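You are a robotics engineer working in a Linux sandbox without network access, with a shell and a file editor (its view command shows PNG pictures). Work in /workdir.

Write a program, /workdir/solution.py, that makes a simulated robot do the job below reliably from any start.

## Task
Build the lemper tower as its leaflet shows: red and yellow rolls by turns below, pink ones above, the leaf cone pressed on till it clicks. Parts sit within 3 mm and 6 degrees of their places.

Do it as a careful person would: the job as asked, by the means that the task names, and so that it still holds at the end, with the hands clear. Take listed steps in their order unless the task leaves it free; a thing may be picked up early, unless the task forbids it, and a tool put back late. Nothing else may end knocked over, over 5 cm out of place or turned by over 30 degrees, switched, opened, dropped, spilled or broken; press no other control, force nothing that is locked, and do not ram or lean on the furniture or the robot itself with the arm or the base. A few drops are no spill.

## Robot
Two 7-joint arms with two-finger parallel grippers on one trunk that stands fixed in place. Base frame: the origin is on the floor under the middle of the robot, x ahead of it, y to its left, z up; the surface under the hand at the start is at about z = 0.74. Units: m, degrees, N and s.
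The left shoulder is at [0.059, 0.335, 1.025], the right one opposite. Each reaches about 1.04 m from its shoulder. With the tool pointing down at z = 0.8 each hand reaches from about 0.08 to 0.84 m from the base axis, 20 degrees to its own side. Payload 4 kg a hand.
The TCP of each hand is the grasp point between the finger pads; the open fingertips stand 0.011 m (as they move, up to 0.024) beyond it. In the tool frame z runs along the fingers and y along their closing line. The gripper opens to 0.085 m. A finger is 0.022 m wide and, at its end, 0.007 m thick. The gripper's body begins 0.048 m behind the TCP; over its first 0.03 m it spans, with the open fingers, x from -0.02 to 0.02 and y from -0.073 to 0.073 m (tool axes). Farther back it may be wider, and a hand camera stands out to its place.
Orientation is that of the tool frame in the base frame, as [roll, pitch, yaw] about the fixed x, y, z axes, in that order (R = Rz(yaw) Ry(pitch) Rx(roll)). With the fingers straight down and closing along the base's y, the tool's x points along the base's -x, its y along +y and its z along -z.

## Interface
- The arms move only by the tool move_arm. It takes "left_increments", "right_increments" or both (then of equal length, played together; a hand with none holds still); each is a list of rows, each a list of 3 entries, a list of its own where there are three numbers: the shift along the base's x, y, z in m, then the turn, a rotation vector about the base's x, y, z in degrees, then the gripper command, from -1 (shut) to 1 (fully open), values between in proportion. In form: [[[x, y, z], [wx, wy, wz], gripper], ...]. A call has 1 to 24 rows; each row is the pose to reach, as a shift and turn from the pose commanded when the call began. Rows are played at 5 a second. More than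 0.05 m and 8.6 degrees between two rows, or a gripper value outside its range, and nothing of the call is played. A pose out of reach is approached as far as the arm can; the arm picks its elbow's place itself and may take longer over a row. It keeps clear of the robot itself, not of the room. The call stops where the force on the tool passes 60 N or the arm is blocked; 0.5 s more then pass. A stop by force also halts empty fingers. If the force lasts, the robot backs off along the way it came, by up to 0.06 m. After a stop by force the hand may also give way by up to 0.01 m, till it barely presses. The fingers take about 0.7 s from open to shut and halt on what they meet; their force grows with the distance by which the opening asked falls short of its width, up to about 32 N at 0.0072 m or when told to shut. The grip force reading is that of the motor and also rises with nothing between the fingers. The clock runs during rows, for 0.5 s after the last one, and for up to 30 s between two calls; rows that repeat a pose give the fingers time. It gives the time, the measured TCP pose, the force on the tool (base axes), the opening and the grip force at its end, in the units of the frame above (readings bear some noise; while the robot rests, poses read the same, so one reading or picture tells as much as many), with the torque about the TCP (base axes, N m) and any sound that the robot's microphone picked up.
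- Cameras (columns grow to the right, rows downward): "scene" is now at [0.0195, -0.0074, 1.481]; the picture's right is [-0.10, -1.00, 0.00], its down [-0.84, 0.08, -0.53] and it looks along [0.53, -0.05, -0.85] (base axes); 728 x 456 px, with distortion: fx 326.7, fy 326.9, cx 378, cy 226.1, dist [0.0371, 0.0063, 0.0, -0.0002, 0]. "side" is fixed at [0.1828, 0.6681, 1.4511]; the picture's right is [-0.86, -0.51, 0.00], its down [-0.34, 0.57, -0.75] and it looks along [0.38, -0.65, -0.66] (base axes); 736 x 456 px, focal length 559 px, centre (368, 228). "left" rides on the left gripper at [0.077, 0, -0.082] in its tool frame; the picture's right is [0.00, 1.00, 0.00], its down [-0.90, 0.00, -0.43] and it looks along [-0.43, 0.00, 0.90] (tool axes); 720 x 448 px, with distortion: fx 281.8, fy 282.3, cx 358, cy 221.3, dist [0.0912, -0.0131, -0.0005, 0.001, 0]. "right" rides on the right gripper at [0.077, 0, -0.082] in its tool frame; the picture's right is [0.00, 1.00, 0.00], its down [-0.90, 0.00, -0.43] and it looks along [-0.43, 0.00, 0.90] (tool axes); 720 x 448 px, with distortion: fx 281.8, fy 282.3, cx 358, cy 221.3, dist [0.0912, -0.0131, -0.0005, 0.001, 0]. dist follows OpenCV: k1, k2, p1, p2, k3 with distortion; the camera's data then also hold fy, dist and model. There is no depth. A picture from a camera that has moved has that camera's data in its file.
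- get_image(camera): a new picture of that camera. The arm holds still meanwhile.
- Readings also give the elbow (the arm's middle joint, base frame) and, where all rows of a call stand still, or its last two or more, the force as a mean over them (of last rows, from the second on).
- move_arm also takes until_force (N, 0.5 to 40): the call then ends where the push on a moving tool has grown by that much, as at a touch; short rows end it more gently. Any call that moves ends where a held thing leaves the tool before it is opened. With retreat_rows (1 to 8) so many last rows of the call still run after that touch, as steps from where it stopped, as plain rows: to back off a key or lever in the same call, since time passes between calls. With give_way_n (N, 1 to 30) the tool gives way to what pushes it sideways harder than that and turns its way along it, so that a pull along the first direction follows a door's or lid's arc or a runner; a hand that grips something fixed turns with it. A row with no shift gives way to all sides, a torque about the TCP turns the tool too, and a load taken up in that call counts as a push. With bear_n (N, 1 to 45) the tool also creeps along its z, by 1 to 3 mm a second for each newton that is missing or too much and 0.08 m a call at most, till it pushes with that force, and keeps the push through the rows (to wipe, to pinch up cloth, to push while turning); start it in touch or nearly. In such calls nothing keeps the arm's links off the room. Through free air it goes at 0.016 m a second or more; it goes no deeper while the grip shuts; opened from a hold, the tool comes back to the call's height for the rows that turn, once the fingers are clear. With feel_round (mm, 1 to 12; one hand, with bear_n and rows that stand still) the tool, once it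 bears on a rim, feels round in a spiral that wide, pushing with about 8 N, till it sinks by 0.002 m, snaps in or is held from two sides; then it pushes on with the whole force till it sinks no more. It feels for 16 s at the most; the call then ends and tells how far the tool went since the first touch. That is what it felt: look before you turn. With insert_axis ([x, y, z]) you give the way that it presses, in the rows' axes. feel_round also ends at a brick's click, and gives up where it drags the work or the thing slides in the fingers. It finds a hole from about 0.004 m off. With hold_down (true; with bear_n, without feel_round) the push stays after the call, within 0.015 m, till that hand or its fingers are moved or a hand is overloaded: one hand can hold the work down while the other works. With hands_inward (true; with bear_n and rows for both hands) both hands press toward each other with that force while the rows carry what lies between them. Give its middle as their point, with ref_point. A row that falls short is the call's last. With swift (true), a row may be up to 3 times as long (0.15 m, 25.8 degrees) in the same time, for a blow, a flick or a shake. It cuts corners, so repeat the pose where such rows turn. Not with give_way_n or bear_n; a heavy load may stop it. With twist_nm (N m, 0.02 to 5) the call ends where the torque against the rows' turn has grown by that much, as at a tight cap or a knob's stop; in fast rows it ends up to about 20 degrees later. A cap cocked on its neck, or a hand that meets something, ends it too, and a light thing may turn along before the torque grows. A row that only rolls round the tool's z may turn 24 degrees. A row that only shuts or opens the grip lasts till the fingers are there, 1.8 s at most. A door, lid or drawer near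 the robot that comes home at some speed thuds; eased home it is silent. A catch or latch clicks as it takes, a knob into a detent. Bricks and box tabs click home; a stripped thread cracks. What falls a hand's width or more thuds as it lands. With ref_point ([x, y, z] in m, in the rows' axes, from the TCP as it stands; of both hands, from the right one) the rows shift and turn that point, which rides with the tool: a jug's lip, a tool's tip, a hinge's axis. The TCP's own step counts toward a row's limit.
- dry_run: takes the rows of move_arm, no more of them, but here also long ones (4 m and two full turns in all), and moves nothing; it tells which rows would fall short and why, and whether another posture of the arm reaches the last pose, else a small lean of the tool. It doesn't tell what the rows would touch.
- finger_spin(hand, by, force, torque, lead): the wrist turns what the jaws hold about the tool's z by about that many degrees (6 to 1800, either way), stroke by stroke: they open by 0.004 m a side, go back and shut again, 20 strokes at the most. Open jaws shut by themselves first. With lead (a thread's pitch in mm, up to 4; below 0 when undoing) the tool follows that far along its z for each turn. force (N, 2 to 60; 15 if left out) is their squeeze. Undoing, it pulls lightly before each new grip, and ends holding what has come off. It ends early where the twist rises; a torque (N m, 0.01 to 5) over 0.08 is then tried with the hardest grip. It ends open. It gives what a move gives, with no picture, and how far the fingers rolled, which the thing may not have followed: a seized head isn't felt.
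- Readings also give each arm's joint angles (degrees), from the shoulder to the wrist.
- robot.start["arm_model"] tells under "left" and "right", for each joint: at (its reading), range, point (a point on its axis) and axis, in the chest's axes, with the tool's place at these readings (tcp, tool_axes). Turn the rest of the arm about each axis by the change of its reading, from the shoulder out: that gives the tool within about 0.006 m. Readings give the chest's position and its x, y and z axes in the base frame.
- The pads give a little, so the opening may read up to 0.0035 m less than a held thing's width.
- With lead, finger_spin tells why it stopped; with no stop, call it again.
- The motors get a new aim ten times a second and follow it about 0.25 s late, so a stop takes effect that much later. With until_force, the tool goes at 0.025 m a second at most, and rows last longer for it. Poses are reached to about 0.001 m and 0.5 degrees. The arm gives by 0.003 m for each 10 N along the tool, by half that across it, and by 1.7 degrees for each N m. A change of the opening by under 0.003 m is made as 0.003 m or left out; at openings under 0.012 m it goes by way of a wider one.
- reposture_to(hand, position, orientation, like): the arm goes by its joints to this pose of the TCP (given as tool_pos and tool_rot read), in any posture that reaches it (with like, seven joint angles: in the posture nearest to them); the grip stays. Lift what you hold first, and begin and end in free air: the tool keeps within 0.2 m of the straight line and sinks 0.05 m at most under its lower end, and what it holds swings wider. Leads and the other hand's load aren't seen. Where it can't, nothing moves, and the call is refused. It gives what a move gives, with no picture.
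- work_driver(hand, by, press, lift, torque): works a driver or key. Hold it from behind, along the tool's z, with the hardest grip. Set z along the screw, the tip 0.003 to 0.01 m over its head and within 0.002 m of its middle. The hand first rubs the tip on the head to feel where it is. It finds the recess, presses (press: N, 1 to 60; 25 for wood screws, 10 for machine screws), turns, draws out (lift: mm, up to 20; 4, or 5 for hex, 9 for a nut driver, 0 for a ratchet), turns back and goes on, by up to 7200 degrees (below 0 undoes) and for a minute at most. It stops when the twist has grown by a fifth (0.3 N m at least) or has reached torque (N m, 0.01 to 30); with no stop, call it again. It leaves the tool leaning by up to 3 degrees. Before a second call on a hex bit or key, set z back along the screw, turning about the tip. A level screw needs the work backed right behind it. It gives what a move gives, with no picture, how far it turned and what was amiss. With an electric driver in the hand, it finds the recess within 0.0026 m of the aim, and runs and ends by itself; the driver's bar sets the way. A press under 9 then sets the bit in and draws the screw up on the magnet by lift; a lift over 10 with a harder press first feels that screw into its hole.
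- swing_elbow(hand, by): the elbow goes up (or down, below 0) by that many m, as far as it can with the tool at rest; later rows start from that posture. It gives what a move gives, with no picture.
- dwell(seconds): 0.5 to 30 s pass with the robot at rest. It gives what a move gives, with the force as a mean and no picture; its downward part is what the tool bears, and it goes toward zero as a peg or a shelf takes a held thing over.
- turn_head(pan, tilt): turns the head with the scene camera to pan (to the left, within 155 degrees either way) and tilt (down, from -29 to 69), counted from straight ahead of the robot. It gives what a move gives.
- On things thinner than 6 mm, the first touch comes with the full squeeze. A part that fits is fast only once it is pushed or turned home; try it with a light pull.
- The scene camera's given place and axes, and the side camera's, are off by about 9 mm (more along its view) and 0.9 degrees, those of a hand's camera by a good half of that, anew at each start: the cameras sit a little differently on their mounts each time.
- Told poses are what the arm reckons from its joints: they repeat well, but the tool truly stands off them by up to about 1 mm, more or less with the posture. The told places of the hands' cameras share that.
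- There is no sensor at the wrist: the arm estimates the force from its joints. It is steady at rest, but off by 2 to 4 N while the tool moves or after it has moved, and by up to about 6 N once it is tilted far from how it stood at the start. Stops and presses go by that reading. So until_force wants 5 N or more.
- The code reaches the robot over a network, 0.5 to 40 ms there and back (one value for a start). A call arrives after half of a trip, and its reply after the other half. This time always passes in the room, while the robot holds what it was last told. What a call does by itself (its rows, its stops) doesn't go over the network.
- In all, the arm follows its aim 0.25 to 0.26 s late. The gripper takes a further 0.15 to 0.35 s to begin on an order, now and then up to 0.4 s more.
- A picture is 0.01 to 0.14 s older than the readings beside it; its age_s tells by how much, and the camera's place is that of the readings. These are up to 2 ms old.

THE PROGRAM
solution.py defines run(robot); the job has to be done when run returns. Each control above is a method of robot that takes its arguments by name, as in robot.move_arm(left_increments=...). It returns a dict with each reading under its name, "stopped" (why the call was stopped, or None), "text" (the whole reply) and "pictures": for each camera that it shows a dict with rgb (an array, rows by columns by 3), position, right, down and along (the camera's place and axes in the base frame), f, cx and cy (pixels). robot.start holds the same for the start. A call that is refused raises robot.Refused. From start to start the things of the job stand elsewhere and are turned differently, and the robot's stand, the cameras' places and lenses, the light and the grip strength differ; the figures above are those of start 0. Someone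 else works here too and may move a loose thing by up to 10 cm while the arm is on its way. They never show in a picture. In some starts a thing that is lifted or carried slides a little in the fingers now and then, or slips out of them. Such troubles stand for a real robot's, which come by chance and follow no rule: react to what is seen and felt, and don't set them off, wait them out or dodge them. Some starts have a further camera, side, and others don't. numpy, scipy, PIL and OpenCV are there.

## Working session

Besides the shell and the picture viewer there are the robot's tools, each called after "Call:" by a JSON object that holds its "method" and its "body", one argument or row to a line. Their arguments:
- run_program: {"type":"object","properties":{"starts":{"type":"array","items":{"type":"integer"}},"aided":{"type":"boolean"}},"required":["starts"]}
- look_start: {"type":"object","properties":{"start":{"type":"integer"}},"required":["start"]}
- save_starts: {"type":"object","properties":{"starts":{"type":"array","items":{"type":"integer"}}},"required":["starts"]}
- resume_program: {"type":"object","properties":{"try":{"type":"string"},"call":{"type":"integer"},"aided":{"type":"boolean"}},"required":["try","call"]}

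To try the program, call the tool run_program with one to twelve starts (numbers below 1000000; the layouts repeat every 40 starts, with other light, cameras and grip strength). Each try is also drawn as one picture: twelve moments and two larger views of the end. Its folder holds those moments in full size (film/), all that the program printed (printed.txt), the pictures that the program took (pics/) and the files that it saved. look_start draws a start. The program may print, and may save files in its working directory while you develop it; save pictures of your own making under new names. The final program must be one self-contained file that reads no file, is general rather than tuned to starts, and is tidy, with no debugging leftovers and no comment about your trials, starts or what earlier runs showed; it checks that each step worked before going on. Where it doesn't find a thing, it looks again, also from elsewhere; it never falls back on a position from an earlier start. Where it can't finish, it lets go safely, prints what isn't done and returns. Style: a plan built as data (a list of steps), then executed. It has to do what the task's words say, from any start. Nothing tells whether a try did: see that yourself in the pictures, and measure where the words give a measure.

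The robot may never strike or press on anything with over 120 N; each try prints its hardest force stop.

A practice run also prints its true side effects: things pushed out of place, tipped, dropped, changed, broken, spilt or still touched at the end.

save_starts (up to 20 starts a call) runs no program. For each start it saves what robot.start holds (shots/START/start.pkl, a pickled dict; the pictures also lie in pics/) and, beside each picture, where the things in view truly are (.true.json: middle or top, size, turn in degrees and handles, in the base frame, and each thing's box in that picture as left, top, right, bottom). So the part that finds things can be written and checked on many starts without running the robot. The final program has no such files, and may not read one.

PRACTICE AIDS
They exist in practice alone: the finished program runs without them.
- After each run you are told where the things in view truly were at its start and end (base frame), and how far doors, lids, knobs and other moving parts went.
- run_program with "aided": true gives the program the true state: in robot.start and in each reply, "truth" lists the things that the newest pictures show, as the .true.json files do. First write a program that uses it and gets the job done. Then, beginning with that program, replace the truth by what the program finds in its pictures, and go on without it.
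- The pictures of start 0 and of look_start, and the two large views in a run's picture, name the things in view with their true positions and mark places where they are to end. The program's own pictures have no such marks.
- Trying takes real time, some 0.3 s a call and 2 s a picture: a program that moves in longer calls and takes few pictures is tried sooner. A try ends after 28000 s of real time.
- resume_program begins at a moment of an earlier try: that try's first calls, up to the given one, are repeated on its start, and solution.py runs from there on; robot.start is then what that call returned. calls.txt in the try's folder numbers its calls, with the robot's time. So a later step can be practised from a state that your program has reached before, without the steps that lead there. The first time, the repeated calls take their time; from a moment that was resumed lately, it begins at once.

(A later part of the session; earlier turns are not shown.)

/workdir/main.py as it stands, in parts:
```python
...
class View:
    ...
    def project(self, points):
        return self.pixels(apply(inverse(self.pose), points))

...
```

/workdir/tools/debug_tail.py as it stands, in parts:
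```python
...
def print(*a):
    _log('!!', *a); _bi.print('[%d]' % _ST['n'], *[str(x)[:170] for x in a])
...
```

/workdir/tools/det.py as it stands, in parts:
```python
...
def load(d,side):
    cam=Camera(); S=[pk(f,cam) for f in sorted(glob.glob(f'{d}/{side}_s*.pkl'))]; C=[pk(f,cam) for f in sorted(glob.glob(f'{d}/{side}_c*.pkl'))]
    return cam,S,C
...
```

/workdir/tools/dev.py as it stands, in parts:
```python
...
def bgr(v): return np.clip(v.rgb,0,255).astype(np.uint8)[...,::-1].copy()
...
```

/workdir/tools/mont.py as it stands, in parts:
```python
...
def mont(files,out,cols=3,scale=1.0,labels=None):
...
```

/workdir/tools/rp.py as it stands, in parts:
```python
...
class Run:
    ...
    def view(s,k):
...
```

```bash
cd /workdir && cat src/50_arm.py src/60_plan.py
```

```text
# -------------------------------------------------------------------------------------- arms

LENS = np.array([0.077, 0, -0.082])
GAZE = np.array([-0.4315, 0, 0.9021])
SWIVELS = np.arange(-45, 76, 10.0)
OPEN, HUB = 0.085, (0.44, 0.36, 1.13)


def between(start, end, share):
    step = turn(rotvec(start, end), share)[:3, :3]
    return pose(start[:3, 3] + share * (end[:3, 3] - start[:3, 3]), step @ start[:3, :3])


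def crossings(start, end):
    """Two rows of poses on the straight line from pose to pose: the tool rolls one way round, or the other."""
    a, b = start[:3, 2], end[:3, 2]
    lean = unit(np.cross(a, b)) * angle(a, b)
    roll = heading((inverse(turn(lean, 1) @ start) @ end)[:3, 0])
    for total in (roll, roll - np.copysign(360, roll)):
        shares = np.linspace(0, 1, 2 + int(max(distance(start, end) / 0.015, (abs(total) + angle(a, b)) / 6)))
        yield [pose(start[:3, 3] + s * (end[:3, 3] - start[:3, 3]),
                    (turn(lean, s) @ start @ turn(Z, s * total))[:3, :3]) for s in shares]


def subdivide(start, waypoints, step, degrees):
    """Poses along the straight legs through the waypoints, no farther apart than step and degrees."""
    poses = []
    for end in waypoints:
        count = int(np.ceil(max(distance(start, end) / step, swing(start, end) / degrees, 0.01)))
        poses += [between(start, end, k / count) for k in range(1, count + 1)]
        start = end
    return poses


def zyz(matrices):
    """The z, y, z angles of rotations, with a positive middle one."""
    m = matrices
    return np.degrees(np.stack([np.arctan2(m[:, 1, 2], m[:, 0, 2]), np.arccos(np.clip(m[:, 2, 2], -1, 1)),
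                                np.arctan2(m[:, 2, 1], -m[:, 2, 0])], 1))


class Kinematics:
    """One arm's joints: which postures reach a pose, and how a straight move changes them."""

    def __init__(self, start, side):
        model = start["arm_model"][side]
        chest = pose(start["chest position"], np.array(start["chest axes"]).T)
        self.rest, self.limits = np.array(model["at"]), np.array(model["range"])
        self.points = apply(chest, model["point"])
        self.axes = unit(np.array(model["axis"]) @ chest[:3, :3].T)
        self.tool = chest @ pose(model["tcp"], np.array(model["tool_axes"]).T)
        self.outward = 1 if side == "left" else -1
        tool, points, axes = self.forward(np.zeros(7))
        self.shoulder = np.r_[points[0, :2], points[1, 2]]
        self.upper, self.fore, self.hand = np.diff([points[1, 2], points[3, 2], points[5, 2], tool[2, 3]])
        self.signs = np.sign(axes.sum(1))
        self.upright = tool[:3, :3]

    def forward(self, joints):
        """The tool's pose, and the joints' points and axes."""
        chain, points, axes = np.eye(4), [], []
        for point, axis, change in zip(self.points, self.axes, joints - self.rest):
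            points.append(chain[:3, :3] @ point + chain[:3, 3])
            axes.append(chain[:3, :3] @ axis)
            link = turn(axis, change)
            link[:3, 3] = point - link[:3, :3] @ point
            chain = chain @ link
        return chain @ self.tool, np.array(points), np.array(axes)

    def postures(self, tool):
        """Near enough, the joints for this pose at each of the elbow's swivels; none if too far."""
        line = tool[:3, 3] - self.hand * tool[:3, 2] - self.shoulder
        span = np.linalg.norm(line)
        cosine = (self.upper ** 2 + span ** 2 - self.fore ** 2) / (2 * self.upper * span)
        if cosine >= 1:
            return np.zeros((0, 7))
        out = unit(np.cross(Z, line))
        swivel = np.radians(SWIVELS)[:, None] * self.outward
        lift = np.cos(swivel) * np.cross(line / span, out) + np.sin(swivel) * out
        upper = cosine * line / span + np.sqrt(1 - cosine ** 2) * lift
        fore = unit(line - self.upper * upper)
        hinge = unit(np.cross(upper, fore)) * self.signs[3]
        first, second = (np.stack([np.cross(hinge, link), hinge, link], -1) for link in (upper, fore))
        bend = np.degrees(np.arccos((upper * fore).sum(1))) * self.signs[3]
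        shoulder, wrist = zyz(first), zyz(second.transpose(0, 2, 1) @ tool[:3, :3] @ self.upright.T)
        for angles, sign in ((shoulder, self.signs[1]), (wrist, self.signs[5])):
            if sign < 0:
                angles[:] = angles * (1, -1, 1) + (180, 0, 180)
        return wrap(np.c_[shoulder, bend, wrist] * self.signs)

    def strain(self, joints):
        """How awkward postures are: about 1 is fine, 10 or more will not do."""
        margin = np.minimum(joints - self.limits[:, 0], self.limits[:, 1] - joints)
        near_limit = (np.maximum(0, 1 - margin / [30, 30, 30, 22, 30, 18, 25]) ** 2).sum(-1)
        low_elbow = np.maximum(0, np.abs(joints[..., 1]) - 65) / 20
        wrist_in_line = np.maximum(0, 1 - np.abs(joints[..., 5]) / 25)
        askew = (joints[..., 2] + 30) / 75
        return 16 * near_limit + low_elbow ** 2 + 12 * wrist_in_line ** 2 + askew ** 2

    def ease(self, tool):
        """The least strain with which the pose is reached."""
        return float(self.strain(self.postures(tool)).min(initial=np.inf))

    def best_posture(self, tool):
        postures = self.postures(tool)
        return postures[np.argmin(self.strain(postures))]

    def follow(self, joints, waypoints):
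        """The worst strain and the last posture of a straight move through the waypoints."""
        joints, worst = np.array(joints, float), 0.0
        tool, points, axes = self.forward(joints)
        for aim in subdivide(tool, waypoints, 0.06, 15):
            for _ in range(6):
                gap = np.r_[aim[:3, 3] - tool[:3, 3], 0.3 * np.radians(rotvec(tool, aim))]
                if np.abs(gap).max() < 0.001:
                    break
                slopes = np.r_[np.cross(axes, tool[:3, 3] - points).T, 0.3 * axes.T]
                joints += np.degrees(slopes.T @ np.linalg.solve(slopes @ slopes.T + 2e-5 * np.eye(6), gap))
                tool, points, axes = self.forward(joints)
            else:
                return np.inf, joints
            worst = max(worst, float(self.strain(joints)))
            if worst > 30:
                return np.inf, joints
        return worst, joints


class Arm:
    """One arm with its gripper and its camera. aim is the pose that it was last told."""

    def __init__(self, robot, side):
        self.robot, self.side = robot, side
        self.kinematics, self.camera = Kinematics(robot.start, side), Camera()
        self.outward = self.kinematics.outward
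        self.grip, self.calibrated, self.heard = OPEN, False, ""
        self.take(robot.start)
        self.aim = self.tool

    def take(self, reply):
        """Keeps the readings of a reply."""
        def reading(name):
            return np.array(reply[f"{self.side}_{name}"], float)
        self.heard += str(reply.get("heard", ""))
        self.tool = pose(reading("tool_pos"), Rotation.from_euler("xyz", reading("tool_rot"), True).as_matrix())
        self.joints, self.force = reading("joint angles"), reading("force")
        self.opening, self.squeeze = float(reading("opening")), float(reading("grip_force"))

    def play(self, poses, **options):
        """One call of move_arm; returns why it ended early, or None."""
        grip = float(np.clip(2 * self.grip / OPEN - 1, -1, 1))
        rows = [[(p[:3, 3] - self.aim[:3, 3]).tolist(), rotvec(self.aim, p).tolist(), grip] for p in poses]
        reply = self.robot.move_arm(**{f"{self.side}_increments": rows}, **options)
        self.take(reply)
        stopped = reply["stopped"]
        if not stopped and (distance(self.tool, poses[-1]) > 0.006 or swing(self.tool, poses[-1]) > 3):
            stopped = "it fell short of the pose"
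        self.aim = self.tool if stopped else between(poses[-1], self.tool, 0.3)
        return stopped

    def move(self, waypoints, step=0.04, **options):
        """Goes straight through the waypoints; returns why it was stopped, or None."""
        poses = [self.aim] + subdivide(self.aim, waypoints, step, 7.5)
        poses = [between(poses[0], poses[1], 0.35), *poses[1:-1], between(poses[-2], poses[-1], 0.7), poses[-1], poses[-1]]
        while poses:
            count = int(np.ceil(len(poses) / np.ceil(len(poses) / 22)))
            stopped = self.play(poses[:count], **options)
            if stopped:
                return stopped
            poses = poses[count:]
        return None

    def go(self, waypoints, **options):
        """Like move, for a way that has to be free."""
        stopped = self.move(waypoints, **options)
        if stopped:
            raise Trouble(f"the {self.side} arm was stopped: {stopped}")

    def feel(self, target, force):
        """Goes slowly to the pose; false if something stops the hand before it."""
        resting = self.force
        for _ in range(4):
            before = self.tool
            stopped = self.move([target], step=0.01, until_force=force)
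            if not stopped:
                return True
            if ("force" not in stopped or np.linalg.norm(self.force - resting) > force - 1
                    or distance(before, self.tool) < 0.002 or distance(self.tool, target) < 0.004):
                break
        return distance(self.tool, target) < 0.002

    def press(self, force, rows, **options):
        """Bears straight down with the force."""
        self.play([self.aim] * rows, bear_n=force, insert_axis=[0, 0, -1], **options)
        self.aim = self.tool

        """Moves the fingers, and waits till they have come to rest."""
        self.grip = opening
        for _ in range(8):
            gap, squeeze = self.opening, self.squeeze
            stopped = self.play([self.aim] * 3)
            steady = abs(self.opening - gap) < 0.0003 and abs(self.squeeze - squeeze) < 0.6
            if not stopped and (steady or abs(self.opening - opening) < 0.002):
                break

    def holds(self, width):
        return 0.7 < self.opening / width < 1.2 and self.squeeze > 1.0

    def reposture(self, target):
        """Goes by its joints to the pose, in the posture that suits it best."""
        angles = Rotation.from_matrix(target[:3, :3]).as_euler("xyz", degrees=True)
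        try:
            self.take(self.robot.reposture_to(
                hand=self.side, position=target[:3, 3].tolist(), orientation=angles.tolist(),
                like=self.kinematics.best_posture(target).tolist()))
        except self.robot.Refused as refusal:
            raise Trouble(f"the {self.side} arm cannot change its posture: {refusal}")
        self.aim = self.tool

    def upright(self, position, yaw):
        """A pose with the fingers down; position and yaw are the left arm's, and mirrored for the right."""
        return shifted(turn(Z, yaw * self.outward) @ DOWN, np.multiply(position, (1, self.outward, 1)))

    def hubs(self):
        """Poses in free air at which the arm may change its posture."""
        return [self.upright(HUB, yaw) for yaw in range(60, 301, 60)]

    def look(self):
        picture = self.robot.get_image(camera=self.side)["pictures"][self.side]
        return View(picture, self.camera, self.tool, self.opening)


def obliqueness(tool):
    """How far the hand's camera looks from straight down."""
    return angle(tool[:3, :3] @ GAZE, -Z)


def gaze_at(point, yaw, pitch, away):
    """The tool's pose for a look at the point from that far away; at pitch 25 it is straight down."""
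    tool = turn(Z, yaw) @ turn(Y, pitch) @ DOWN
    return shifted(tool, point - tool[:3, :3] @ (LENS + away * GAZE))


# ---------------------------------------------------------------------------- planning moves

Body = namedtuple("Body", "boxes points")
Hold = namedtuple("Hold", "cost place tool")
Move = namedtuple("Move", "cost arm grip pick put final")
Route = namedtuple("Route", "strain joints waypoints hub", defaults=[None])
LEAST_GAP, TRAVEL_GAP, SAG, STANDOFF, ROBOT_FRONT = 0.002, 0.016, 0.015, 0.06, 0.17
MOST_STRAIN, STAGING_COST, MOST_OBLIQUE = 11, 7, 47


@lru_cache(None)
def hand_body(closed, opened):
    """The room that the hand takes while it goes from one opening to the other."""
    a, b = gripper_boxes(closed), gripper_boxes(opened)
    boxes = np.stack([np.minimum(a[:, 0], b[:, 0]), np.maximum(a[:, 1], b[:, 1])], 1)
    return Body(boxes, np.concatenate([box_points(*box, 0.008 if k < 4 else 0.02) for k, box in enumerate(boxes)]))


@lru_cache(None)
def load_body(shape):
    return Body(np.array([(shape.corners.min(0), shape.corners.max(0))]), shape.solid[::3])


def backed(tool, by):
    return tool @ pose(-by * Z)


def raised(place, z):
    return shifted(place, max(0, z - place[2, 3]) * Z)


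def taut(heights):
    """The places along a row of heights on which a string rests that is pulled tight over them."""
    rests = [0]
    while rests[-1] < len(heights) - 1:
        ahead = heights[rests[-1] + 1:] - heights[rests[-1]]
        rests.append(rests[-1] + 1 + int(np.argmax(ahead / np.arange(1, len(ahead) + 1))))
    return rests


class Obstacles:
    """The terrain and the things that a hand and its load have to keep clear of."""

    def __init__(self, terrain, things):
        self.ground = terrain.heights if terrain else EVEN_FLOOR
        self.points = np.concatenate([np.zeros((0, 3))] + [apply(t.pose, t.shape.solid) for t in things])

    @cached_property
    def skyline(self):
        """The height that a passing hand keeps above each cell; it would also clear a roll that is not known."""
        heights = np.maximum(self.ground, BOARD_Z + 0.036)
        np.maximum.at(heights, cells_at(self.points), self.points[:, 2])
        return ndimage.maximum_filter(heights, 1 + 2 * round(TRAVEL_GAP / CELL)) + TRAVEL_GAP

    def gap(self, place, body):
        """The body's distance from the nearest obstacle, up to 0.03."""
        points = apply(place, body.points)
        gap = min(0.03, (points[:, 2] - self.ground[cells_at(points)]).min(), points[:, 0].min() - ROBOT_FRONT)
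        if gap > 0:
            near = self.points[self.points[:, 2] > points[:, 2].min() - gap]
            near = apply(inverse(place), near)
            near = near[((near > body.boxes[:, 0].min(0) - gap) & (near < body.boxes[:, 1].max(0) + gap)).all(1)]
            outside = np.maximum(np.maximum(body.boxes[:, :1] - near, near - body.boxes[:, 1:]), 0)
            gap = np.sqrt((outside ** 2).sum(-1).min(initial=gap ** 2))
        return gap

    def clear(self, start, end, hand, margin=LEAST_GAP / 2):
        return all(self.gap(tool, hand) >= margin for tool in subdivide(start, [end], 0.015, 10))

    def route(self, arm, joints, start, end, hand, load=np.zeros((0, 3)), most_strain=MOST_STRAIN):
        """A low way up, across and down that is clear and suits the arm, or None; load are points in the hand."""
        for poses in crossings(start, end):
            points = np.array([apply(tool, np.r_[hand.points, load]) for tool in poses])
            points[:, len(hand.points):, 2] -= SAG
            lifts = (self.skyline[cells_at(points)] - points[..., 2]).max(1)
            heights = np.maximum(lifts, 0) + [tool[2, 3] for tool in poses]
            rests = taut(heights)
            stops = sorted({*rests, *range(0, len(poses), 8)})
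            waypoints = [raised(poses[k], np.interp(k, rests, heights[rests])) for k in stops] + [end]
            if points[..., 0].min() > min(ROBOT_FRONT, points[0, :, 0].min() - 0.005):
                strain, last = arm.kinematics.follow(joints, waypoints)
                if (strain < max(most_strain, arm.kinematics.strain(joints) + 1) and self.clear(*waypoints[-2:], hand)
                        and self.clear(start, waypoints[0], hand, min(LEAST_GAP / 2, self.gap(start, hand) - 0.0005))):
                    return Route(strain, last, waypoints)
        return None

    def approach(self, arm, target, hand):
        """The empty hand's way to the pose: from where it is or, if that strains the arm, from a hub."""
        kinematics = arm.kinematics
        direct = self.route(arm, arm.joints, arm.aim, target, hand)
        if direct and kinematics.strain(direct.joints) < kinematics.ease(target) + 2.5:
            return direct
        for hub in sorted(arm.hubs(), key=lambda hub: swing(hub, target))[:3]:
            route = self.route(arm, kinematics.best_posture(hub), hub, target, hand)
            if route and (not direct or kinematics.strain(route.joints) < kinematics.strain(direct.joints) - 1):
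                return route._replace(hub=hub)
        return direct


class Planner:
    """Finds how to bring one thing to a goal: in one move, or by way of free spots on the table."""

    def __init__(self, arms, terrain, thing, others):
        self.arms, self.terrain, self.thing, self.others = arms, terrain, thing, others
        self.shape, self.obstacles = thing.shape, Obstacles(terrain, others)

    def holds(self, place, most_oblique=90):
        """For each arm and grip, the best way to hold the thing as it lies at this place."""
        best = {}
        for twin, (k, grip) in product(self.shape.twins, enumerate(self.shape.grips)):
            tool = place @ twin @ grip.tool
            if tool[2, 2] > -0.4 or abs(tool[2, 1]) > 0.45 or obliqueness(tool) > most_oblique:
                continue
            gap = self.obstacles.gap(tool, hand_body(grip.width, grip.opening))
            if gap < LEAST_GAP:
                continue
            cost = grip.cost + (0.005 / gap) ** 2 + 6 * (1 + tool[2, 2]) + 8 * tool[2, 1] ** 2
            cost += 2 * ramp(obliqueness(tool), 35, 85)
            for rank, arm in enumerate(self.arms):
                strain = arm.kinematics.ease(tool)
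                if strain < MOST_STRAIN - 3 and cost + strain + rank < best.get((arm, k), (np.inf,))[0]:
                    best[arm, k] = Hold(cost + strain + rank, place @ twin, tool)
        return best

    def spots(self, near):
        """A few free, level spots, well away from the table's edge."""
        terrain = self.terrain
        room = ndimage.distance_transform_edt(~(terrain.taken | footprints(self.others, 0))) * CELL
        level = ~grown(terrain.board, 0.05) | ~grown(~terrain.board, 0.05)
        usable = level & (room > self.shape.size + 0.01) & ~grown(~terrain.table, 0.048)
        worth = np.minimum(room, 0.10) - 0.12 * np.linalg.norm(GRID[..., :2] - near[:2], axis=-1)
        worth -= 0.3 * np.maximum(0, np.abs(GRID[..., 0] - 0.45) - 0.1)
        for _ in range(4):
            if usable.any():
                cell = np.unravel_index(np.argmax(np.where(usable, worth, -np.inf)), worth.shape)
                usable &= np.linalg.norm(GRID - GRID[cell], axis=-1) > 0.13
                yield GRID[cell] + terrain.support[cell] * Z

    def stages(self, near):
        """The poses in which the thing may be put down for a while."""
        for spot, rest in product(self.spots(near), self.shape.rests[:self.shape.steady]):
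            upright = rest[2, 2] > 0.99 and self.shape.round
            for yaw in [0] if upright else np.arange(0, self.shape.period, 30):
                yield lying(self.shape, turn(Z, yaw) @ rest, spot)

    def moves(self, goal, patient):
        """The first moves of the ways to the goal, or to any free spot, the best ones first.

        Unless patient, only the easy moves that lead straight to the goal.
        """
        here, there = self.holds(self.thing.pose), {} if goal is None else self.holds(goal, MOST_OBLIQUE)
        direct = [Move(here[key].cost + there[key].cost, key[0], self.shape.grips[key[1]], here[key], there[key], True)
                  for key in here if key in there]
        if not patient or not here or not (there or goal is None):
            return sorted((move for move in direct if move.cost < 10), key=lambda move: move.cost)
        near = self.thing.middle if goal is None else (self.thing.middle + goal[:3, 3]) / 2
        stages = [self.holds(place) for place in self.stages(near)]
        to_go, values = {key: hold.cost for key, hold in there.items()}, np.zeros(len(stages))
        for _ in range(3 if there else 0):
            values = [STAGING_COST + min((hold.cost + to_go.get(key, np.inf) for key, hold in stage.items()),
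                                         default=np.inf) for stage in stages]
            for stage, value in zip(stages, values):
                for key, hold in stage.items():
                    to_go[key] = min(to_go.get(key, np.inf), hold.cost + value)
        staged = [Move(here[key].cost + hold.cost + value, key[0], self.shape.grips[key[1]], here[key], hold, False)
                  for stage, value in zip(stages, values) if value < np.inf
                  for key, hold in stage.items() if key in here]
        return sorted(staged + [move for move in direct if move.cost >= 10], key=lambda move: move.cost)[:60]

    def carry(self, arm, joints, start, end, grip, inside, rise, most_strain=MOST_STRAIN):
        """The way for the held thing from one tool pose to rise above another, or None."""
        hand, entry = hand_body(grip.width, grip.width), shifted(end, rise * Z)
        load = apply(inside, load_body(self.shape).points)
        route = self.obstacles.route(arm, joints, start, entry, hand, load, most_strain)
        if route and self.obstacles.clear(entry, end, hand):
            if arm.kinematics.follow(route.joints, [end, backed(end, STANDOFF)])[0] < most_strain:
                return route
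        return None

    def works(self, move, rise):
        """Whether the hand gets in, across and out again."""
        arm, grip, pick, put = move.arm, move.grip, move.pick.tool, move.put.tool
        hand = hand_body(grip.opening, grip.opening)
        if not all(self.obstacles.clear(tool, backed(tool, STANDOFF), hand, LEAST_GAP) for tool in (pick, put)):
            return False
        route = self.obstacles.approach(arm, backed(pick, STANDOFF), hand)
        if route is None:
            return False
        strain, joints = arm.kinematics.follow(route.joints, [pick])
        return strain < MOST_STRAIN and bool(self.carry(arm, joints, pick, put, grip, inverse(grip.tool), rise))
```

```bash
cd /workdir && cat src/70_place.py; cat tools/debug_tail.py; cat tools/rp.py; cat tools/lg.sh; cat build.sh
```

```text
# ------------------------------------------------------------------- seeing and getting about

SURVEY = ((0.42, 0.02, 15), (0.39, 0.30, 22), (0.50, 0.50, 90), (0.62, 0.33, 180), (0.55, 0.30, 270))
SURVEY_Z = 1.05
PARKING = (0.36, 0.68, 1.10)


def level(place):
    """The pose set flat on the board."""
    return pose((*place[:2, 3], BOARD_Z)) @ turn(Z, heading(place[:3, 0]))


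class Workplace:
    """The arms, the working one first, and what their cameras have shown of the table and the parts."""

    def __init__(self, robot):
        self.arms = [Arm(robot, "left"), Arm(robot, "right")]
        shapes = (Base(), Tier(), Roll(RED), Roll(YELLOW), Roll(PINK), Cone(), Spacer())
        self.shapes = {shape.name: shape for shape in shapes}
        self.things, self.lost, self.terrain = [], [], None

    def named(self, name):
        return [thing for thing in self.things if thing.shape.name == name]

    def without(self, *things):
        return [thing for thing in self.things if thing not in things]

    def riders(self, tray):
        """The things that sit on the tray, and those that sit on them."""
        return [rider for thing in self.things if thing.on is tray for rider in (thing, *self.riders(thing))]

    def missing(self, shape):
        return shape.count - len(self.named(shape.name))

    def forget(self, thing):
        gone = [thing, *self.riders(thing)]
        self.things, self.lost = self.without(*gone), self.lost + gone

    def use(self, arm):
        """Makes this the working arm, with the other one out of its way."""
        if arm is not self.arms[0]:
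            self.park(self.arms[0])
            self.arms.reverse()

    def park(self, arm):
        parking = arm.upright(PARKING, 150)
        if distance(arm.aim, parking) > 0.02:
            self.travel(arm, parking)

    def travel(self, arm, target):
        """Takes the empty hand to the pose."""
        obstacles = Obstacles(self.terrain, self.things)
        hand = hand_body(*sorted((arm.grip, round(arm.opening, 3))))
        route = obstacles.approach(arm, target, hand)
        if route and route.hub is not None:
            if arm.aim[2, 3] < 1.02 or arm.aim[0, 3] > 0.56:
                ways = (obstacles.route(arm, arm.joints, arm.aim, hub, hand)
                        for hub in sorted(arm.hubs(), key=lambda hub: swing(hub, arm.aim)))
                arm.go(next((way.waypoints for way in ways if way), [raised(backed(arm.aim, 0.04), 1.02)]))
            arm.reposture(route.hub)
            route = obstacles.route(arm, arm.joints, arm.aim, target, hand)
        if route is None:
            raise Trouble(f"the {arm.side} hand has no way to {np.round(target[:3, 3], 2)}")
        arm.go(route.waypoints)

    def viewpoints(self, arm, point, away):
        """Poses round the point from which the hand's camera can look at it, in the order of their yaws."""
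        obstacles, poses = Obstacles(self.terrain, self.things), []
        bearing = heading(point - arm.kinematics.shoulder)
        for k, yaw in enumerate(range(30, 331, 30)):
            for pitch in np.roll((0, 15, -12), k):
                tool = gaze_at(point, bearing + yaw * arm.outward, pitch, away)
                if arm.kinematics.ease(tool) < 4 and obstacles.gap(tool, hand_body(OPEN, OPEN)) > 0.025:
                    poses.append(tool)
                    break
        return poses

    def tour(self, arm, poses):
        """The views from those of the poses that the hand can get to."""
        self.use(arm)
        arm.grip, views = OPEN, []
        rolls = [abs(arm.kinematics.best_posture(tool)[6] - arm.joints[6]) for tool in poses]
        for target in poses[::-1] if rolls[-1:] < rolls[:1] else poses:
            try:
                self.travel(arm, target)
                views.append(arm.look())
            except Trouble as trouble:
                print(f"A view is left out: {trouble}.")
        return views

    def examine(self, point, away, count, arms=None):
        """Views of the point from so many sides, by the first arm that can take them."""
        choices = [(arm, self.viewpoints(arm, point, away)) for arm in arms or self.arms]
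        arm, poses = max(choices, key=lambda choice: min(len(choice[1]), 6))
        picks = np.unique((np.linspace(0, 1, 2 * count + 1)[1::2] * len(poses)).astype(int))
        return self.tour(arm, [poses[k] for k in picks] if poses else [])

    def calibrate(self, arm, views):
        """Learns from the base's fences how the hand's camera sits on its mount; returns the views taken."""
        shape = self.shapes["base"]
        for view in sorted(views, key=lambda v: abs(v.on_level(v.centre, BOARD_Z)[0, 1])):
            for base in search(shape, [view], [], 1, EVEN_FLOOR):
                base.pose = level(base.pose)
                self.things = [base]
                close = self.examine(base.pose[:3, 3] + shape.floor * Z, 0.29, 5, [arm])
                if len(close) < 3:
                    continue
                base.pose, _ = fit([base], close, (0.02, 0.02, 0.001, 0.3, 0.3, 5),
                                   reaches=(14, 11, 8, 6, 4, 3, 2, 2, 1.5, 1.5), camera=arm.camera)
                if min(fit([base], [v], (0.001,) * 3 + (0.2,) * 3, reaches=(2,))[1] for v in close) > 0.55:
                    arm.calibrated = True
                    return close
                arm.camera.mount = np.eye(4)
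        raise Trouble(f"the {arm.side} hand's camera has not found the base")

    def survey(self):
        """Looks the whole table over with both hands."""
        views = []
        self.park(self.arms[1])
        for arm in list(self.arms):
            own = self.tour(arm, [arm.upright((x, y, SURVEY_Z), yaw) for x, y, yaw in SURVEY])
            views += own
            if not arm.calibrated:
                self.terrain = Terrain(views)
                views += self.calibrate(arm, own)
        self.terrain = Terrain(views)
        self.review(views, self.shapes.values())
        self.terrain.measure(views, self.things)

    def floor(self):
        """The height at which a part may lie in each cell of the grid."""
        floor = np.where(self.terrain.area, self.terrain.support, np.nan)
        for tray in self.named("base") + self.named("upper tier"):
            floor[footprints([tray], 0)] = tray.pose[2, 3] + tray.shape.floor + 0.002
        return floor

    def review(self, views, shapes=()):
        """Forgets the loose things that the views show to be gone, and seeks them and these shapes."""
        shapes = set(shapes)
        for thing in [t for t in self.things if views and t.on is None and not self.riders(t)]:
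            others = self.without(thing)
            shown, worth = best_views(thing.shape, thing.pose, views, others, 3)
            if worth > 0.6 and agreement(thing.shape, thing.pose, shown, others)[0] < 0.42:
                self.forget(thing)
                shapes.add(thing.shape)
        for shape in self.shapes.values():
            if shape in shapes and self.missing(shape) and views:
                self.things += [Thing(shape, self.terrain.rested(shape, thing.pose))
                                for thing in search(shape, views, self.things, self.missing(shape), self.floor())]
        self.lost = [thing for thing in self.lost if self.missing(thing.shape)]

    def seek(self, shape, guesses):
        """Looks for a missing part: round the place where it was, at the guessed poses, and then everywhere."""
        missing = self.missing(shape)
        for lost in [thing for thing in self.lost if thing.shape is shape][:1]:
            self.lost.remove(lost)
            views = self.examine(np.r_[lost.middle[:2], 0.79], 0.32, 3)
            self.review(views, [shape, *(thing.shape for thing in self.lost)])
            if guesses and self.missing(shape) >= missing:
                place, merit = max((refine(shape, guess, views, self.things) for guess in guesses), key=lambda f: f[1])
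                self.things += [Thing(shape, place)] * (merit > shape.sure)
        if self.missing(shape) >= missing > 0:
            self.survey()
        if self.missing(shape) >= missing > 0:
            raise Trouble(f"the {shape.name} is not to be seen")

    def carry_along(self, tray, place):
        """Gives a tray a new pose, and with it all that sits on it."""
        change = place @ inverse(tray.pose)
        for thing in (tray, *self.riders(tray)):
            thing.pose = change @ thing.pose

    def follow_tray(self, tray, views):
        """Brings the tower's pose up to date from one of its trays; false if that is not seen where it was."""
        base = tray.on or tray
        self.carry_along(base, level(base.pose))
        rolls = [thing for thing in self.things if thing.on is tray and thing.shape.soft]
        place, share = fit([tray, *rolls], views, (0.004, 0.004, 0.001, 0.3, 0.3, 3), others=self.things)
        if share > 0.45:
            self.carry_along(tray, tray.pose @ turn(Z, heading((inverse(tray.pose) @ place)[:3, 0])))
            self.carry_along(base, place @ inverse(tray.pose) @ base.pose)
        return share > 0.45




import pickle as _pk, time as _time, traceback as _tb, builtins as _bi, re as _re
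_LOG, _REC, _ST = [], [], {'n': 0, 'pic': 0, 't': 0}
def _log(*a):
    _LOG.append('[%d p%d] ' % (_ST['n'], _ST['pic']) + ' '.join(str(x) for x in a))
def print(*a):
    _log('!!', *a); _bi.print('[%d]' % _ST['n'], *[str(x)[:170] for x in a])
def _p(p): return '(%.4f %.4f %.4f t%.1f h%.1f)' % (*p[:3, 3], tilt(p), heading(p[:3, 0]))
def _d(a, b): return 'd%s r%s' % (((b[:3, 3] - a[:3, 3]) * 1000).round(1), rotvec(a, b).round(1))
_TRUE = {}
def _truth(things):
    things = things['things'] if isinstance(things, dict) else things
    for t in things:
        c = np.array(t['centre']); old = _TRUE.setdefault(t['name'], [])
        if 'roll' not in t['name'] and old: old[:] = old[-1:]
        if not any(np.abs(c - o[0]).max() < 0.0015 and (abs(wrap(t['yaw'] - o[1])) < 1.5 or t['name'] in ('leaf cone', 'bamboo spacer')) and abs(t['tilt'] - o[2]) < 3 for o in old):
            old.append((c, t['yaw'], t['tilt'])); _log('TRUE', t['name'], t['centre'], 'yaw', t['yaw'], 'tilt', t['tilt'])
class _Rob:
    def __init__(self, r): self._r, self.start, self.Refused = r, r.start, r.Refused
    def __getattr__(self, name):
        def call(**kw):
            rep = getattr(self._r, name)(**kw); _ST['n'] += 1
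            lite = dict(rep); lite['pictures'] = {k: {a: b for a, b in v.items() if a != 'rgb'} for k, v in rep.get('pictures', {}).items()}
            _REC.append((name, kw, lite))
            if name == 'get_image': _ST['pic'] += 1
            if rep.get('truth'): _truth(rep['truth'])
            if name == 'reposture_to': _log('reposture', kw['hand'])
            opts = {k: v for k, v in kw.items() if 'increments' not in k}
            if name == 'move_arm':
                side = 'left' if 'left_increments' in kw else 'right'; _ST['t'] = rep['t']
                extra = [l for l in rep['text'].split('\n') if not _re.match(r'(t:|left|right|chest|head)', l)]
                if opts or rep['stopped'] or extra:
                    _log(' move', opts, rep[side + '_tool_pos'], 'F', rep[side + '_force'], 'op', rep[side + '_opening'], rep[side + '_grip_force'], (rep['stopped'] or '')[:70], ' '.join(e for e in extra if not e.startswith('stopped'))[:250])
            return rep
        return call
def _wrap(cls, name, show):
    f = getattr(cls, name) if cls else globals()[name]
    def g(*a, **k):
        pre = show(a, k, None, True); r = f(*a, **k); s = show(a, k, (r, pre), False)
        if s: _log(name, s)
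        return r
    setattr(cls, name, g) if cls else globals().__setitem__(name, g)
_DEPTH = [0]
_search0, _fit0 = search, fit
def search(shape, views, others, wanted, floor):
    _DEPTH[0] += 1; r = _search0(shape, views, others, wanted, floor); _DEPTH[0] -= 1
    _log('search', shape.name, len(views), 'views ->', [_p(t.pose) for t in r]); return r
_FITS, _MOUNTS = [], {}
_look0 = Arm.look
def _look(self):
    v = _look0(self); v.index = _ST['pic'] - 1; _MOUNTS[self.side] = self.camera; _VIEWS.append((self.side, v.tool, v.opening)); return v
_VIEWS = []
Arm.look = _look
def _th(t): return (t.shape.name, getattr(t.shape, 'half', None), t.pose.copy())
def fit(things, views, give, frame=np.eye(4), others=(), *a, **k):
    r = _fit0(things, views, give, frame, others, *a, **k)
    if not _DEPTH[0]:
        _FITS.append(dict(things=[_th(t) for t in things], views=[v.index for v in views], give=give, frame=frame, others=[_th(t) for t in others if t not in things], reaches=k.get('reaches'), result=r))
        _log('  fit#%d' % (len(_FITS) - 1), things[0].shape.name, len(things), 'v%d' % len(views), _d(things[0].pose, r[0]), 'share %.2f' % r[1], 'mount %s' % (k['camera'].mount[:3, 3] * 1000).round(1) if k.get('camera') else '')
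    return r
_wrap(None, 'identify', lambda a, k, r, pre: None if pre else '%s %s %.2f' % (a[0].name, _p(r[0][0]), r[0][1]))
_inh0 = in_hand
def in_hand(shape, inside, view):
    s = shape.pressed(inside[1, :3], view.opening)
    fit([Thing(s, view.tool @ inside)], [view], (0.005, 0.001, 0.004, 0.7, 8, 1.5), view.tool, reaches=(10, 7, 5, 3, 2, 1.5))
    _DEPTH[0] += 1; r = _inh0(shape, inside, view); _DEPTH[0] -= 1
    if r is None: _log('in_hand NONE')
    elif distance(r, inside) > 0.003 or swing(r, inside) > 4:
        p = fit([Thing(s, view.tool @ r)], [view], (0.005, 0.001, 0.004, 0.7, 8, 1.5), view.tool, reaches=(2, 1.5))
        _log('in_hand SLID', shape.name, _d(inside, r), 'share %.2f' % p[1])
    return r
_rec0 = recognise
def recognise(shape, guess, views, others, give=LOOSE):
    if _DEPTH[0]: return _rec0(shape, guess, views, others, give)
    first = refine(shape, guess, views, others, give); _DEPTH[0] += 1
    r = _rec0(shape, guess, views, others, give); _DEPTH[0] -= 1
    _log('recognise', shape.name, _p(r[0]), 'merit %.2f' % r[1], 'FLIPPED' if swing(r[0], first[0]) > 45 and shape.soft else '', 'band %.2f' % band_match(shape, r[0], views, others) if shape.soft else ''); return r
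_wrap(Workplace, 'forget', lambda a, k, r, pre: None if pre else a[1].shape.name + _p(a[1].pose))
_wrap(Arm, 'set_grip', lambda a, k, r, pre: None if pre else 'op %.4f squeeze %.1f' % (a[0].opening, a[0].squeeze))
_wrap(Builder, 'inspect', lambda a, k, r, pre: None if pre else 'done')
_wrap(Builder, 'check', lambda a, k, r, pre: None if pre or not a[2] else 'OK %s %s misfit %.2f' % (a[1].shape.name, _d(a[0].goal(a[2]), a[1].pose)[:-1].split(' r')[0], misfit(a[1].shape, a[1].pose, a[0].goal(a[2]))))
def _mv(m):
    f = lambda t: '(%.3f %.3f %.3f lean %.0f cam %.0f)' % (*t[:3, 3], 180 - tilt(t), heading(t[:3, 0]))
    return '%s cost %.1f w%.0f %s->%s %s' % (m.arm.side, m.cost, m.grip.width * 1000, f(m.pick.tool), f(m.put.tool), '' if m.final else 'STAGE tilt %.0f' % tilt(m.put.place))
_wrap(Builder, 'choose', lambda a, k, r, pre: None if pre else ('== ' + r[0][0].shape.name + ' ' + _mv(r[0][1]) if r[0] else 'none'))
_run0 = run
def run(robot):
    t0 = _time.time()
    try:
        _run0(_Rob(robot))
    except BaseException:
        _log(_tb.format_exc()); _bi.print(_tb.format_exc()[-600:])
    finally:
        open('log.txt', 'w').write('\n'.join(_LOG) + '\n')
        _pk.dump(({k: v for k, v in robot.start.items() if k != 'pictures'}, _REC, _VIEWS, _FITS, {s: c.mount for s, c in _MOUNTS.items()}), open('rec.pkl', 'wb'))
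        _bi.print('pics %d real %.0fs' % (_ST['pic'], _time.time() - t0))
import sys,glob; sys.path[:0]=['/workdir/tools']
from dev import *
SH={s.name:s for s in (Base(),Tier(),Roll(RED),Roll(YELLOW),Roll(PINK),Cone(),Spacer())}
def thing(t):
    s=SH[t[0]]
    if t[1] is not None and not np.allclose(t[1],s.half): s=Roll(s.cue,t[1]/s.half)
    return Thing(s,t[2])
class Run:
    def __init__(s,d):
        s.d=d=f'/workdir/runs/{d}'; r=pickle.load(open(d+'/rec.pkl','rb')); s.start,s.rec=r[:2]
        s.files=[f for f in sorted(glob.glob(d+'/pics/*.png'),key=lambda f:int(f.split('/')[-1].split('_')[0])) if '/000_' not in f]
        s.pics=[list(x[2]['pictures'].values())[0] for x in s.rec if x[0]=='get_image']
        s.cams={'left':Camera(),'right':Camera()}; s._v={}
        if len(r)>2:
            s.meta,s.fits=r[2:4]
            for k,m in r[4].items(): s.cams[k].mount=m
        else:
            s.meta=[]; last=s.start
            for n,kw,rep in s.rec:
                if n=='get_image':
                    sd=kw['camera']; s.meta.append((sd,pose(last[sd+'_tool_pos'],Rotation.from_euler('xyz',last[sd+'_tool_rot'],True).as_matrix()),last[sd+'_opening']))
                else: last=rep
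        s.warm=set()
    def view(s,k):
        if k not in s._v:
            side,tool,op=s.meta[k]
            if side not in s.warm:
                s.warm.add(side)
                for j in [j for j,m in enumerate(s.meta) if m[0]==side][:6]:
                    if j<k: s.view(j)
            s._v[k]=View(dict(s.pics[k],rgb=cv2.imread(s.files[k])[...,::-1]),s.cams[side],tool,op)
        return s._v[k]
    def args(s,n):
        f=s.fits[n]; k={'reaches':f['reaches']} if f['reaches'] else {}
        return ([thing(t) for t in f['things']],[s.view(k) for k in f['views']],f['give'],f['frame'],[thing(t) for t in f['others']]),k
    def draw(s,n,box=380,place=None):
        (th,vs,_,_,ot),_=s.args(n); p=s.fits[n]['result'][0] if place is None else place
        return [draw(v,th[0].shape,p,others=ot,box=box) for v in vs]
if __name__=='__main__':
    R=Run(sys.argv[1]); ims=[]
    for a in sys.argv[2:]:
        ims+=[cv2.resize(bgr(R.view(int(a[1:])-1)),None,fx=.75,fy=.75,interpolation=cv2.INTER_AREA)] if a[0]=='p' else R.draw(int(a))
    mont(ims,'/workdir/view/a.png',3 if any(a[0]=='p' for a in sys.argv[2:]) else 4)
#!/bin/bash
# lg.sh run from to : log lines whose call number lies in the range
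awk -v a=$2 -v b=$3 '{n=substr($1,2)+0} n>=a && n<=b' /workdir/runs/$1/log.txt | grep -v identify | sed -e 's/stopped in row/row/; s/the force on the tool changed by as muc/FORCE/; s/   fit/ fit/; s/  */ /g' | cut -c1-${4:-190}
#!/bin/bash
cd /workdir
cat src/[0-9]*.py > main.py
if [ "$1" = dbg ]; then cat main.py tools/debug_tail.py > solution.py; elif [ "$1" = final ]; then cp main.py solution.py; fi
```

```bash
cd /workdir && tools/lg.sh 014_start4 78 100 260; ls runs/014_start4 | head -20; grep -n "^ *8[4-9]" runs/014_start4/calls.txt | cut -c1-250
```

```text
[78 p29] TRUE red party roll [0.547, 0.054, 0.778] yaw 90.0 tilt 0
[78 p29] set_grip op 0.0514 squeeze 0.0
[80 p30] fit#27 base 2 v1 d[-0.1 0.1 -1. ] r[-0. 0. 0.] share 0.87 
[80 p30] fit#28 red roll 1 v1 d[-0.6 0.1 -0.2] r[-0.2 0.7 -0.2] share 0.82 
[80 p30] recognise red roll (0.5488 0.0540 0.7769 t0.5 h-90.2) merit 0.80 band 1.00
[80 p30] check OK red roll d[-0.7 0.1 0. ] misfit 0.26
[80 p30] choose == red roll left cost 1.4 w38 (0.706 0.323 0.781 lean 0 cam -4)->(0.659 -0.010 0.793 lean 0 cam -60) 
[83 p31] fit#29 red roll 1 v1 d[ 1.2 0.1 -1.5] r[ 0.3 -0.3 -0.2] share 0.80 
[83 p31] recognise red roll (0.7075 0.3232 0.7645 t0.4 h85.9) merit 0.78 band 1.00
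[85 p31] move {'until_force': 5} [0.7073, 0.3231, 0.7811] F [0.2, 0.4, 2.3] op 0.0514 0.1 
[86 p31] move {} [0.7074, 0.323, 0.7808] F [0.2, 0.2, 1.4] op 0.0326 0.1 row 3 (left hand): the held thing left the tool; the comman 
[87 p31] set_grip op 0.0326 squeeze 0.0
[87 p31] !! Trouble: the fingers did not get hold of the red roll.
[88 p31] set_grip op 0.0525 squeeze 0.0
[89 p31] forget red roll(0.7075 0.3230 0.7656 t0.5 h85.7)
[98 p34] search red roll 3 views -> ['(0.7088 0.3204 0.7665 t8.1 h86.0)']
[98 p34] choose == red roll left cost 2.0 w38 (0.709 0.323 0.782 lean 8 cam -4)->(0.659 -0.010 0.793 lean 0 cam -60) 
calls.txt
film
film.png
log.txt
pics
printed.txt
rec.pkl
solution.py
84:84 191.3 s move_arm
85:85 193.6 s move_arm
86:86 195.4 s move_arm
87:87 196.6 s move_arm
88:88 198.1 s move_arm
89:89 199.8 s move_arm
```

```bash
cd /workdir && python3 - <<'E'
import pickle
for run,rng in (('014_start4',range(82,92)),('014_start22',range(303,314))):
    r=pickle.load(open(f'runs/{run}/rec.pkl','rb'))[1]
    for i in rng:
        n,kw,rep=r[i-1]
        if n=='move_arm':
            side='left' if 'left_increments' in kw else 'right'
            rows=kw[side+'_increments']
            print(run,i,len(rows),'grip %.4f'%((rows[-1][2]+1)/2*.085),{k:v for k,v in kw.items() if 'incr' not in k},rep['t'],rep[side+'_tool_pos'],'op',rep[side+'_opening'],rep[side+'_grip_force'],rep[side+'_force'],rep['stopped'],rep.get('heard'))
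        else: print(run,i,n)
E
```

```text
014_start4 82 16 grip 0.0520 {} 189.7 [0.7061, 0.3237, 0.8416] op 0.0514 0.2 [0.1, 1.0, 1.2] None None
014_start4 83 get_image
014_start4 84 4 grip 0.0520 {} 191.3 [0.7072, 0.3235, 0.8164] op 0.0514 0.1 [0.5, 0.1, 1.0] None None
014_start4 85 7 grip 0.0520 {'until_force': 5} 193.6 [0.7073, 0.3231, 0.7811] op 0.0514 0.1 [0.2, 0.4, 2.3] None None
014_start4 86 3 grip 0.0323 {} 195.4 [0.7074, 0.323, 0.7808] op 0.0326 0.1 [0.2, 0.2, 1.4] stopped in row 3 (left hand): the held thing left the tool; the commanded pose is now the measured one None
014_start4 87 3 grip 0.0323 {} 196.6 [0.7074, 0.323, 0.7809] op 0.0326 0.0 [0.2, 0.3, 1.4] None None
014_start4 88 3 grip 0.0520 {} 198.1 [0.7075, 0.323, 0.781] op 0.0525 0.0 [0.2, 0.3, 1.4] None None
014_start4 89 6 grip 0.0520 {} 199.8 [0.7069, 0.3229, 0.8409] op 0.0525 0.0 [-0.2, 0.9, 0.3] None None
014_start4 90 12 grip 0.0850 {} 203.2 [0.6783, 0.2744, 0.9175] op 0.0851 0.0 [1.0, -0.5, -0.1] None None
014_start4 91 11 grip 0.0850 {} 205.9 [0.6558, 0.2345, 0.9792] op 0.0851 0.1 [1.2, -0.3, 1.4] None None
014_start22 303 16 grip 0.0480 {} 652.7 [0.5082, -0.1684, 0.9512] op 0.0484 0.0 [-0.8, -0.5, 0.8] None None
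014_start22 304 15 grip 0.0480 {} 656.4 [0.6103, 0.1825, 0.8439] op 0.0484 0.2 [-0.8, 0.8, -0.6] None None
014_start22 305 get_image
014_start22 306 4 grip 0.0480 {} 657.9 [0.6192, 0.1782, 0.8191] op 0.0484 0.0 [-1.2, 1.0, 1.6] None None
014_start22 307 7 grip 0.0480 {'until_force': 5} 660.2 [0.6282, 0.1758, 0.7856] op 0.0484 0.1 [-1.3, 1.4, 1.2] None None
014_start22 308 3 grip 0.0323 {} 661.8 [0.6281, 0.176, 0.7861] op 0.0337 3.3 [-1.2, 1.7, 1.7] None None
014_start22 309 6 grip 0.0323 {} 664.0 [0.6284, 0.1762, 0.8156] op 0.0323 0.1 [-0.1, 1.0, 0.6] None None
014_start22 310 3 grip 0.0480 {} 665.5 [0.6284, 0.1762, 0.8156] op 0.048 0.0 [-0.5, 1.0, 0.6] None None
014_start22 311 6 grip 0.0480 {} 667.2 [0.612, 0.1794, 0.8738] op 0.048 0.1 [0.4, 0.8, 0.9] None None
014_start22 312 17 grip 0.0480 {} 671.2 [0.482, -0.2644, 0.9911] op 0.048 0.1 [0.6, 1.4, 1.2] None None
014_start22 313 16 grip 0.0480 {} 674.9 [0.36, -0.6802, 1.1001] op 0.048 0.1 [-0.2, 0.7, 0.4] None None
```

```bash
cd /workdir && python3 - <<'E'
import sys; sys.path[:0]=['/workdir/tools']
from rp import *
R=Run('014_start4')
ims=[]
for k in (30,31,32,33,34,35):
    v=R.view(k); c=v.project(np.array([0.7075,0.3232,0.7645])).astype(int)
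    im=bgr(v); im=cv2.copyMakeBorder(im,100,100,100,100,cv2.BORDER_CONSTANT)
    x,y=c+100
    r=90 if k in(30,34,35) else 55
    ims.append(cv2.resize(im[y-r:y+r,x-r:x+r],(480,480),interpolation=cv2.INTER_CUBIC))
mont(ims,'/workdir/view/a.png',3)
E
```

```text
(no output)
```

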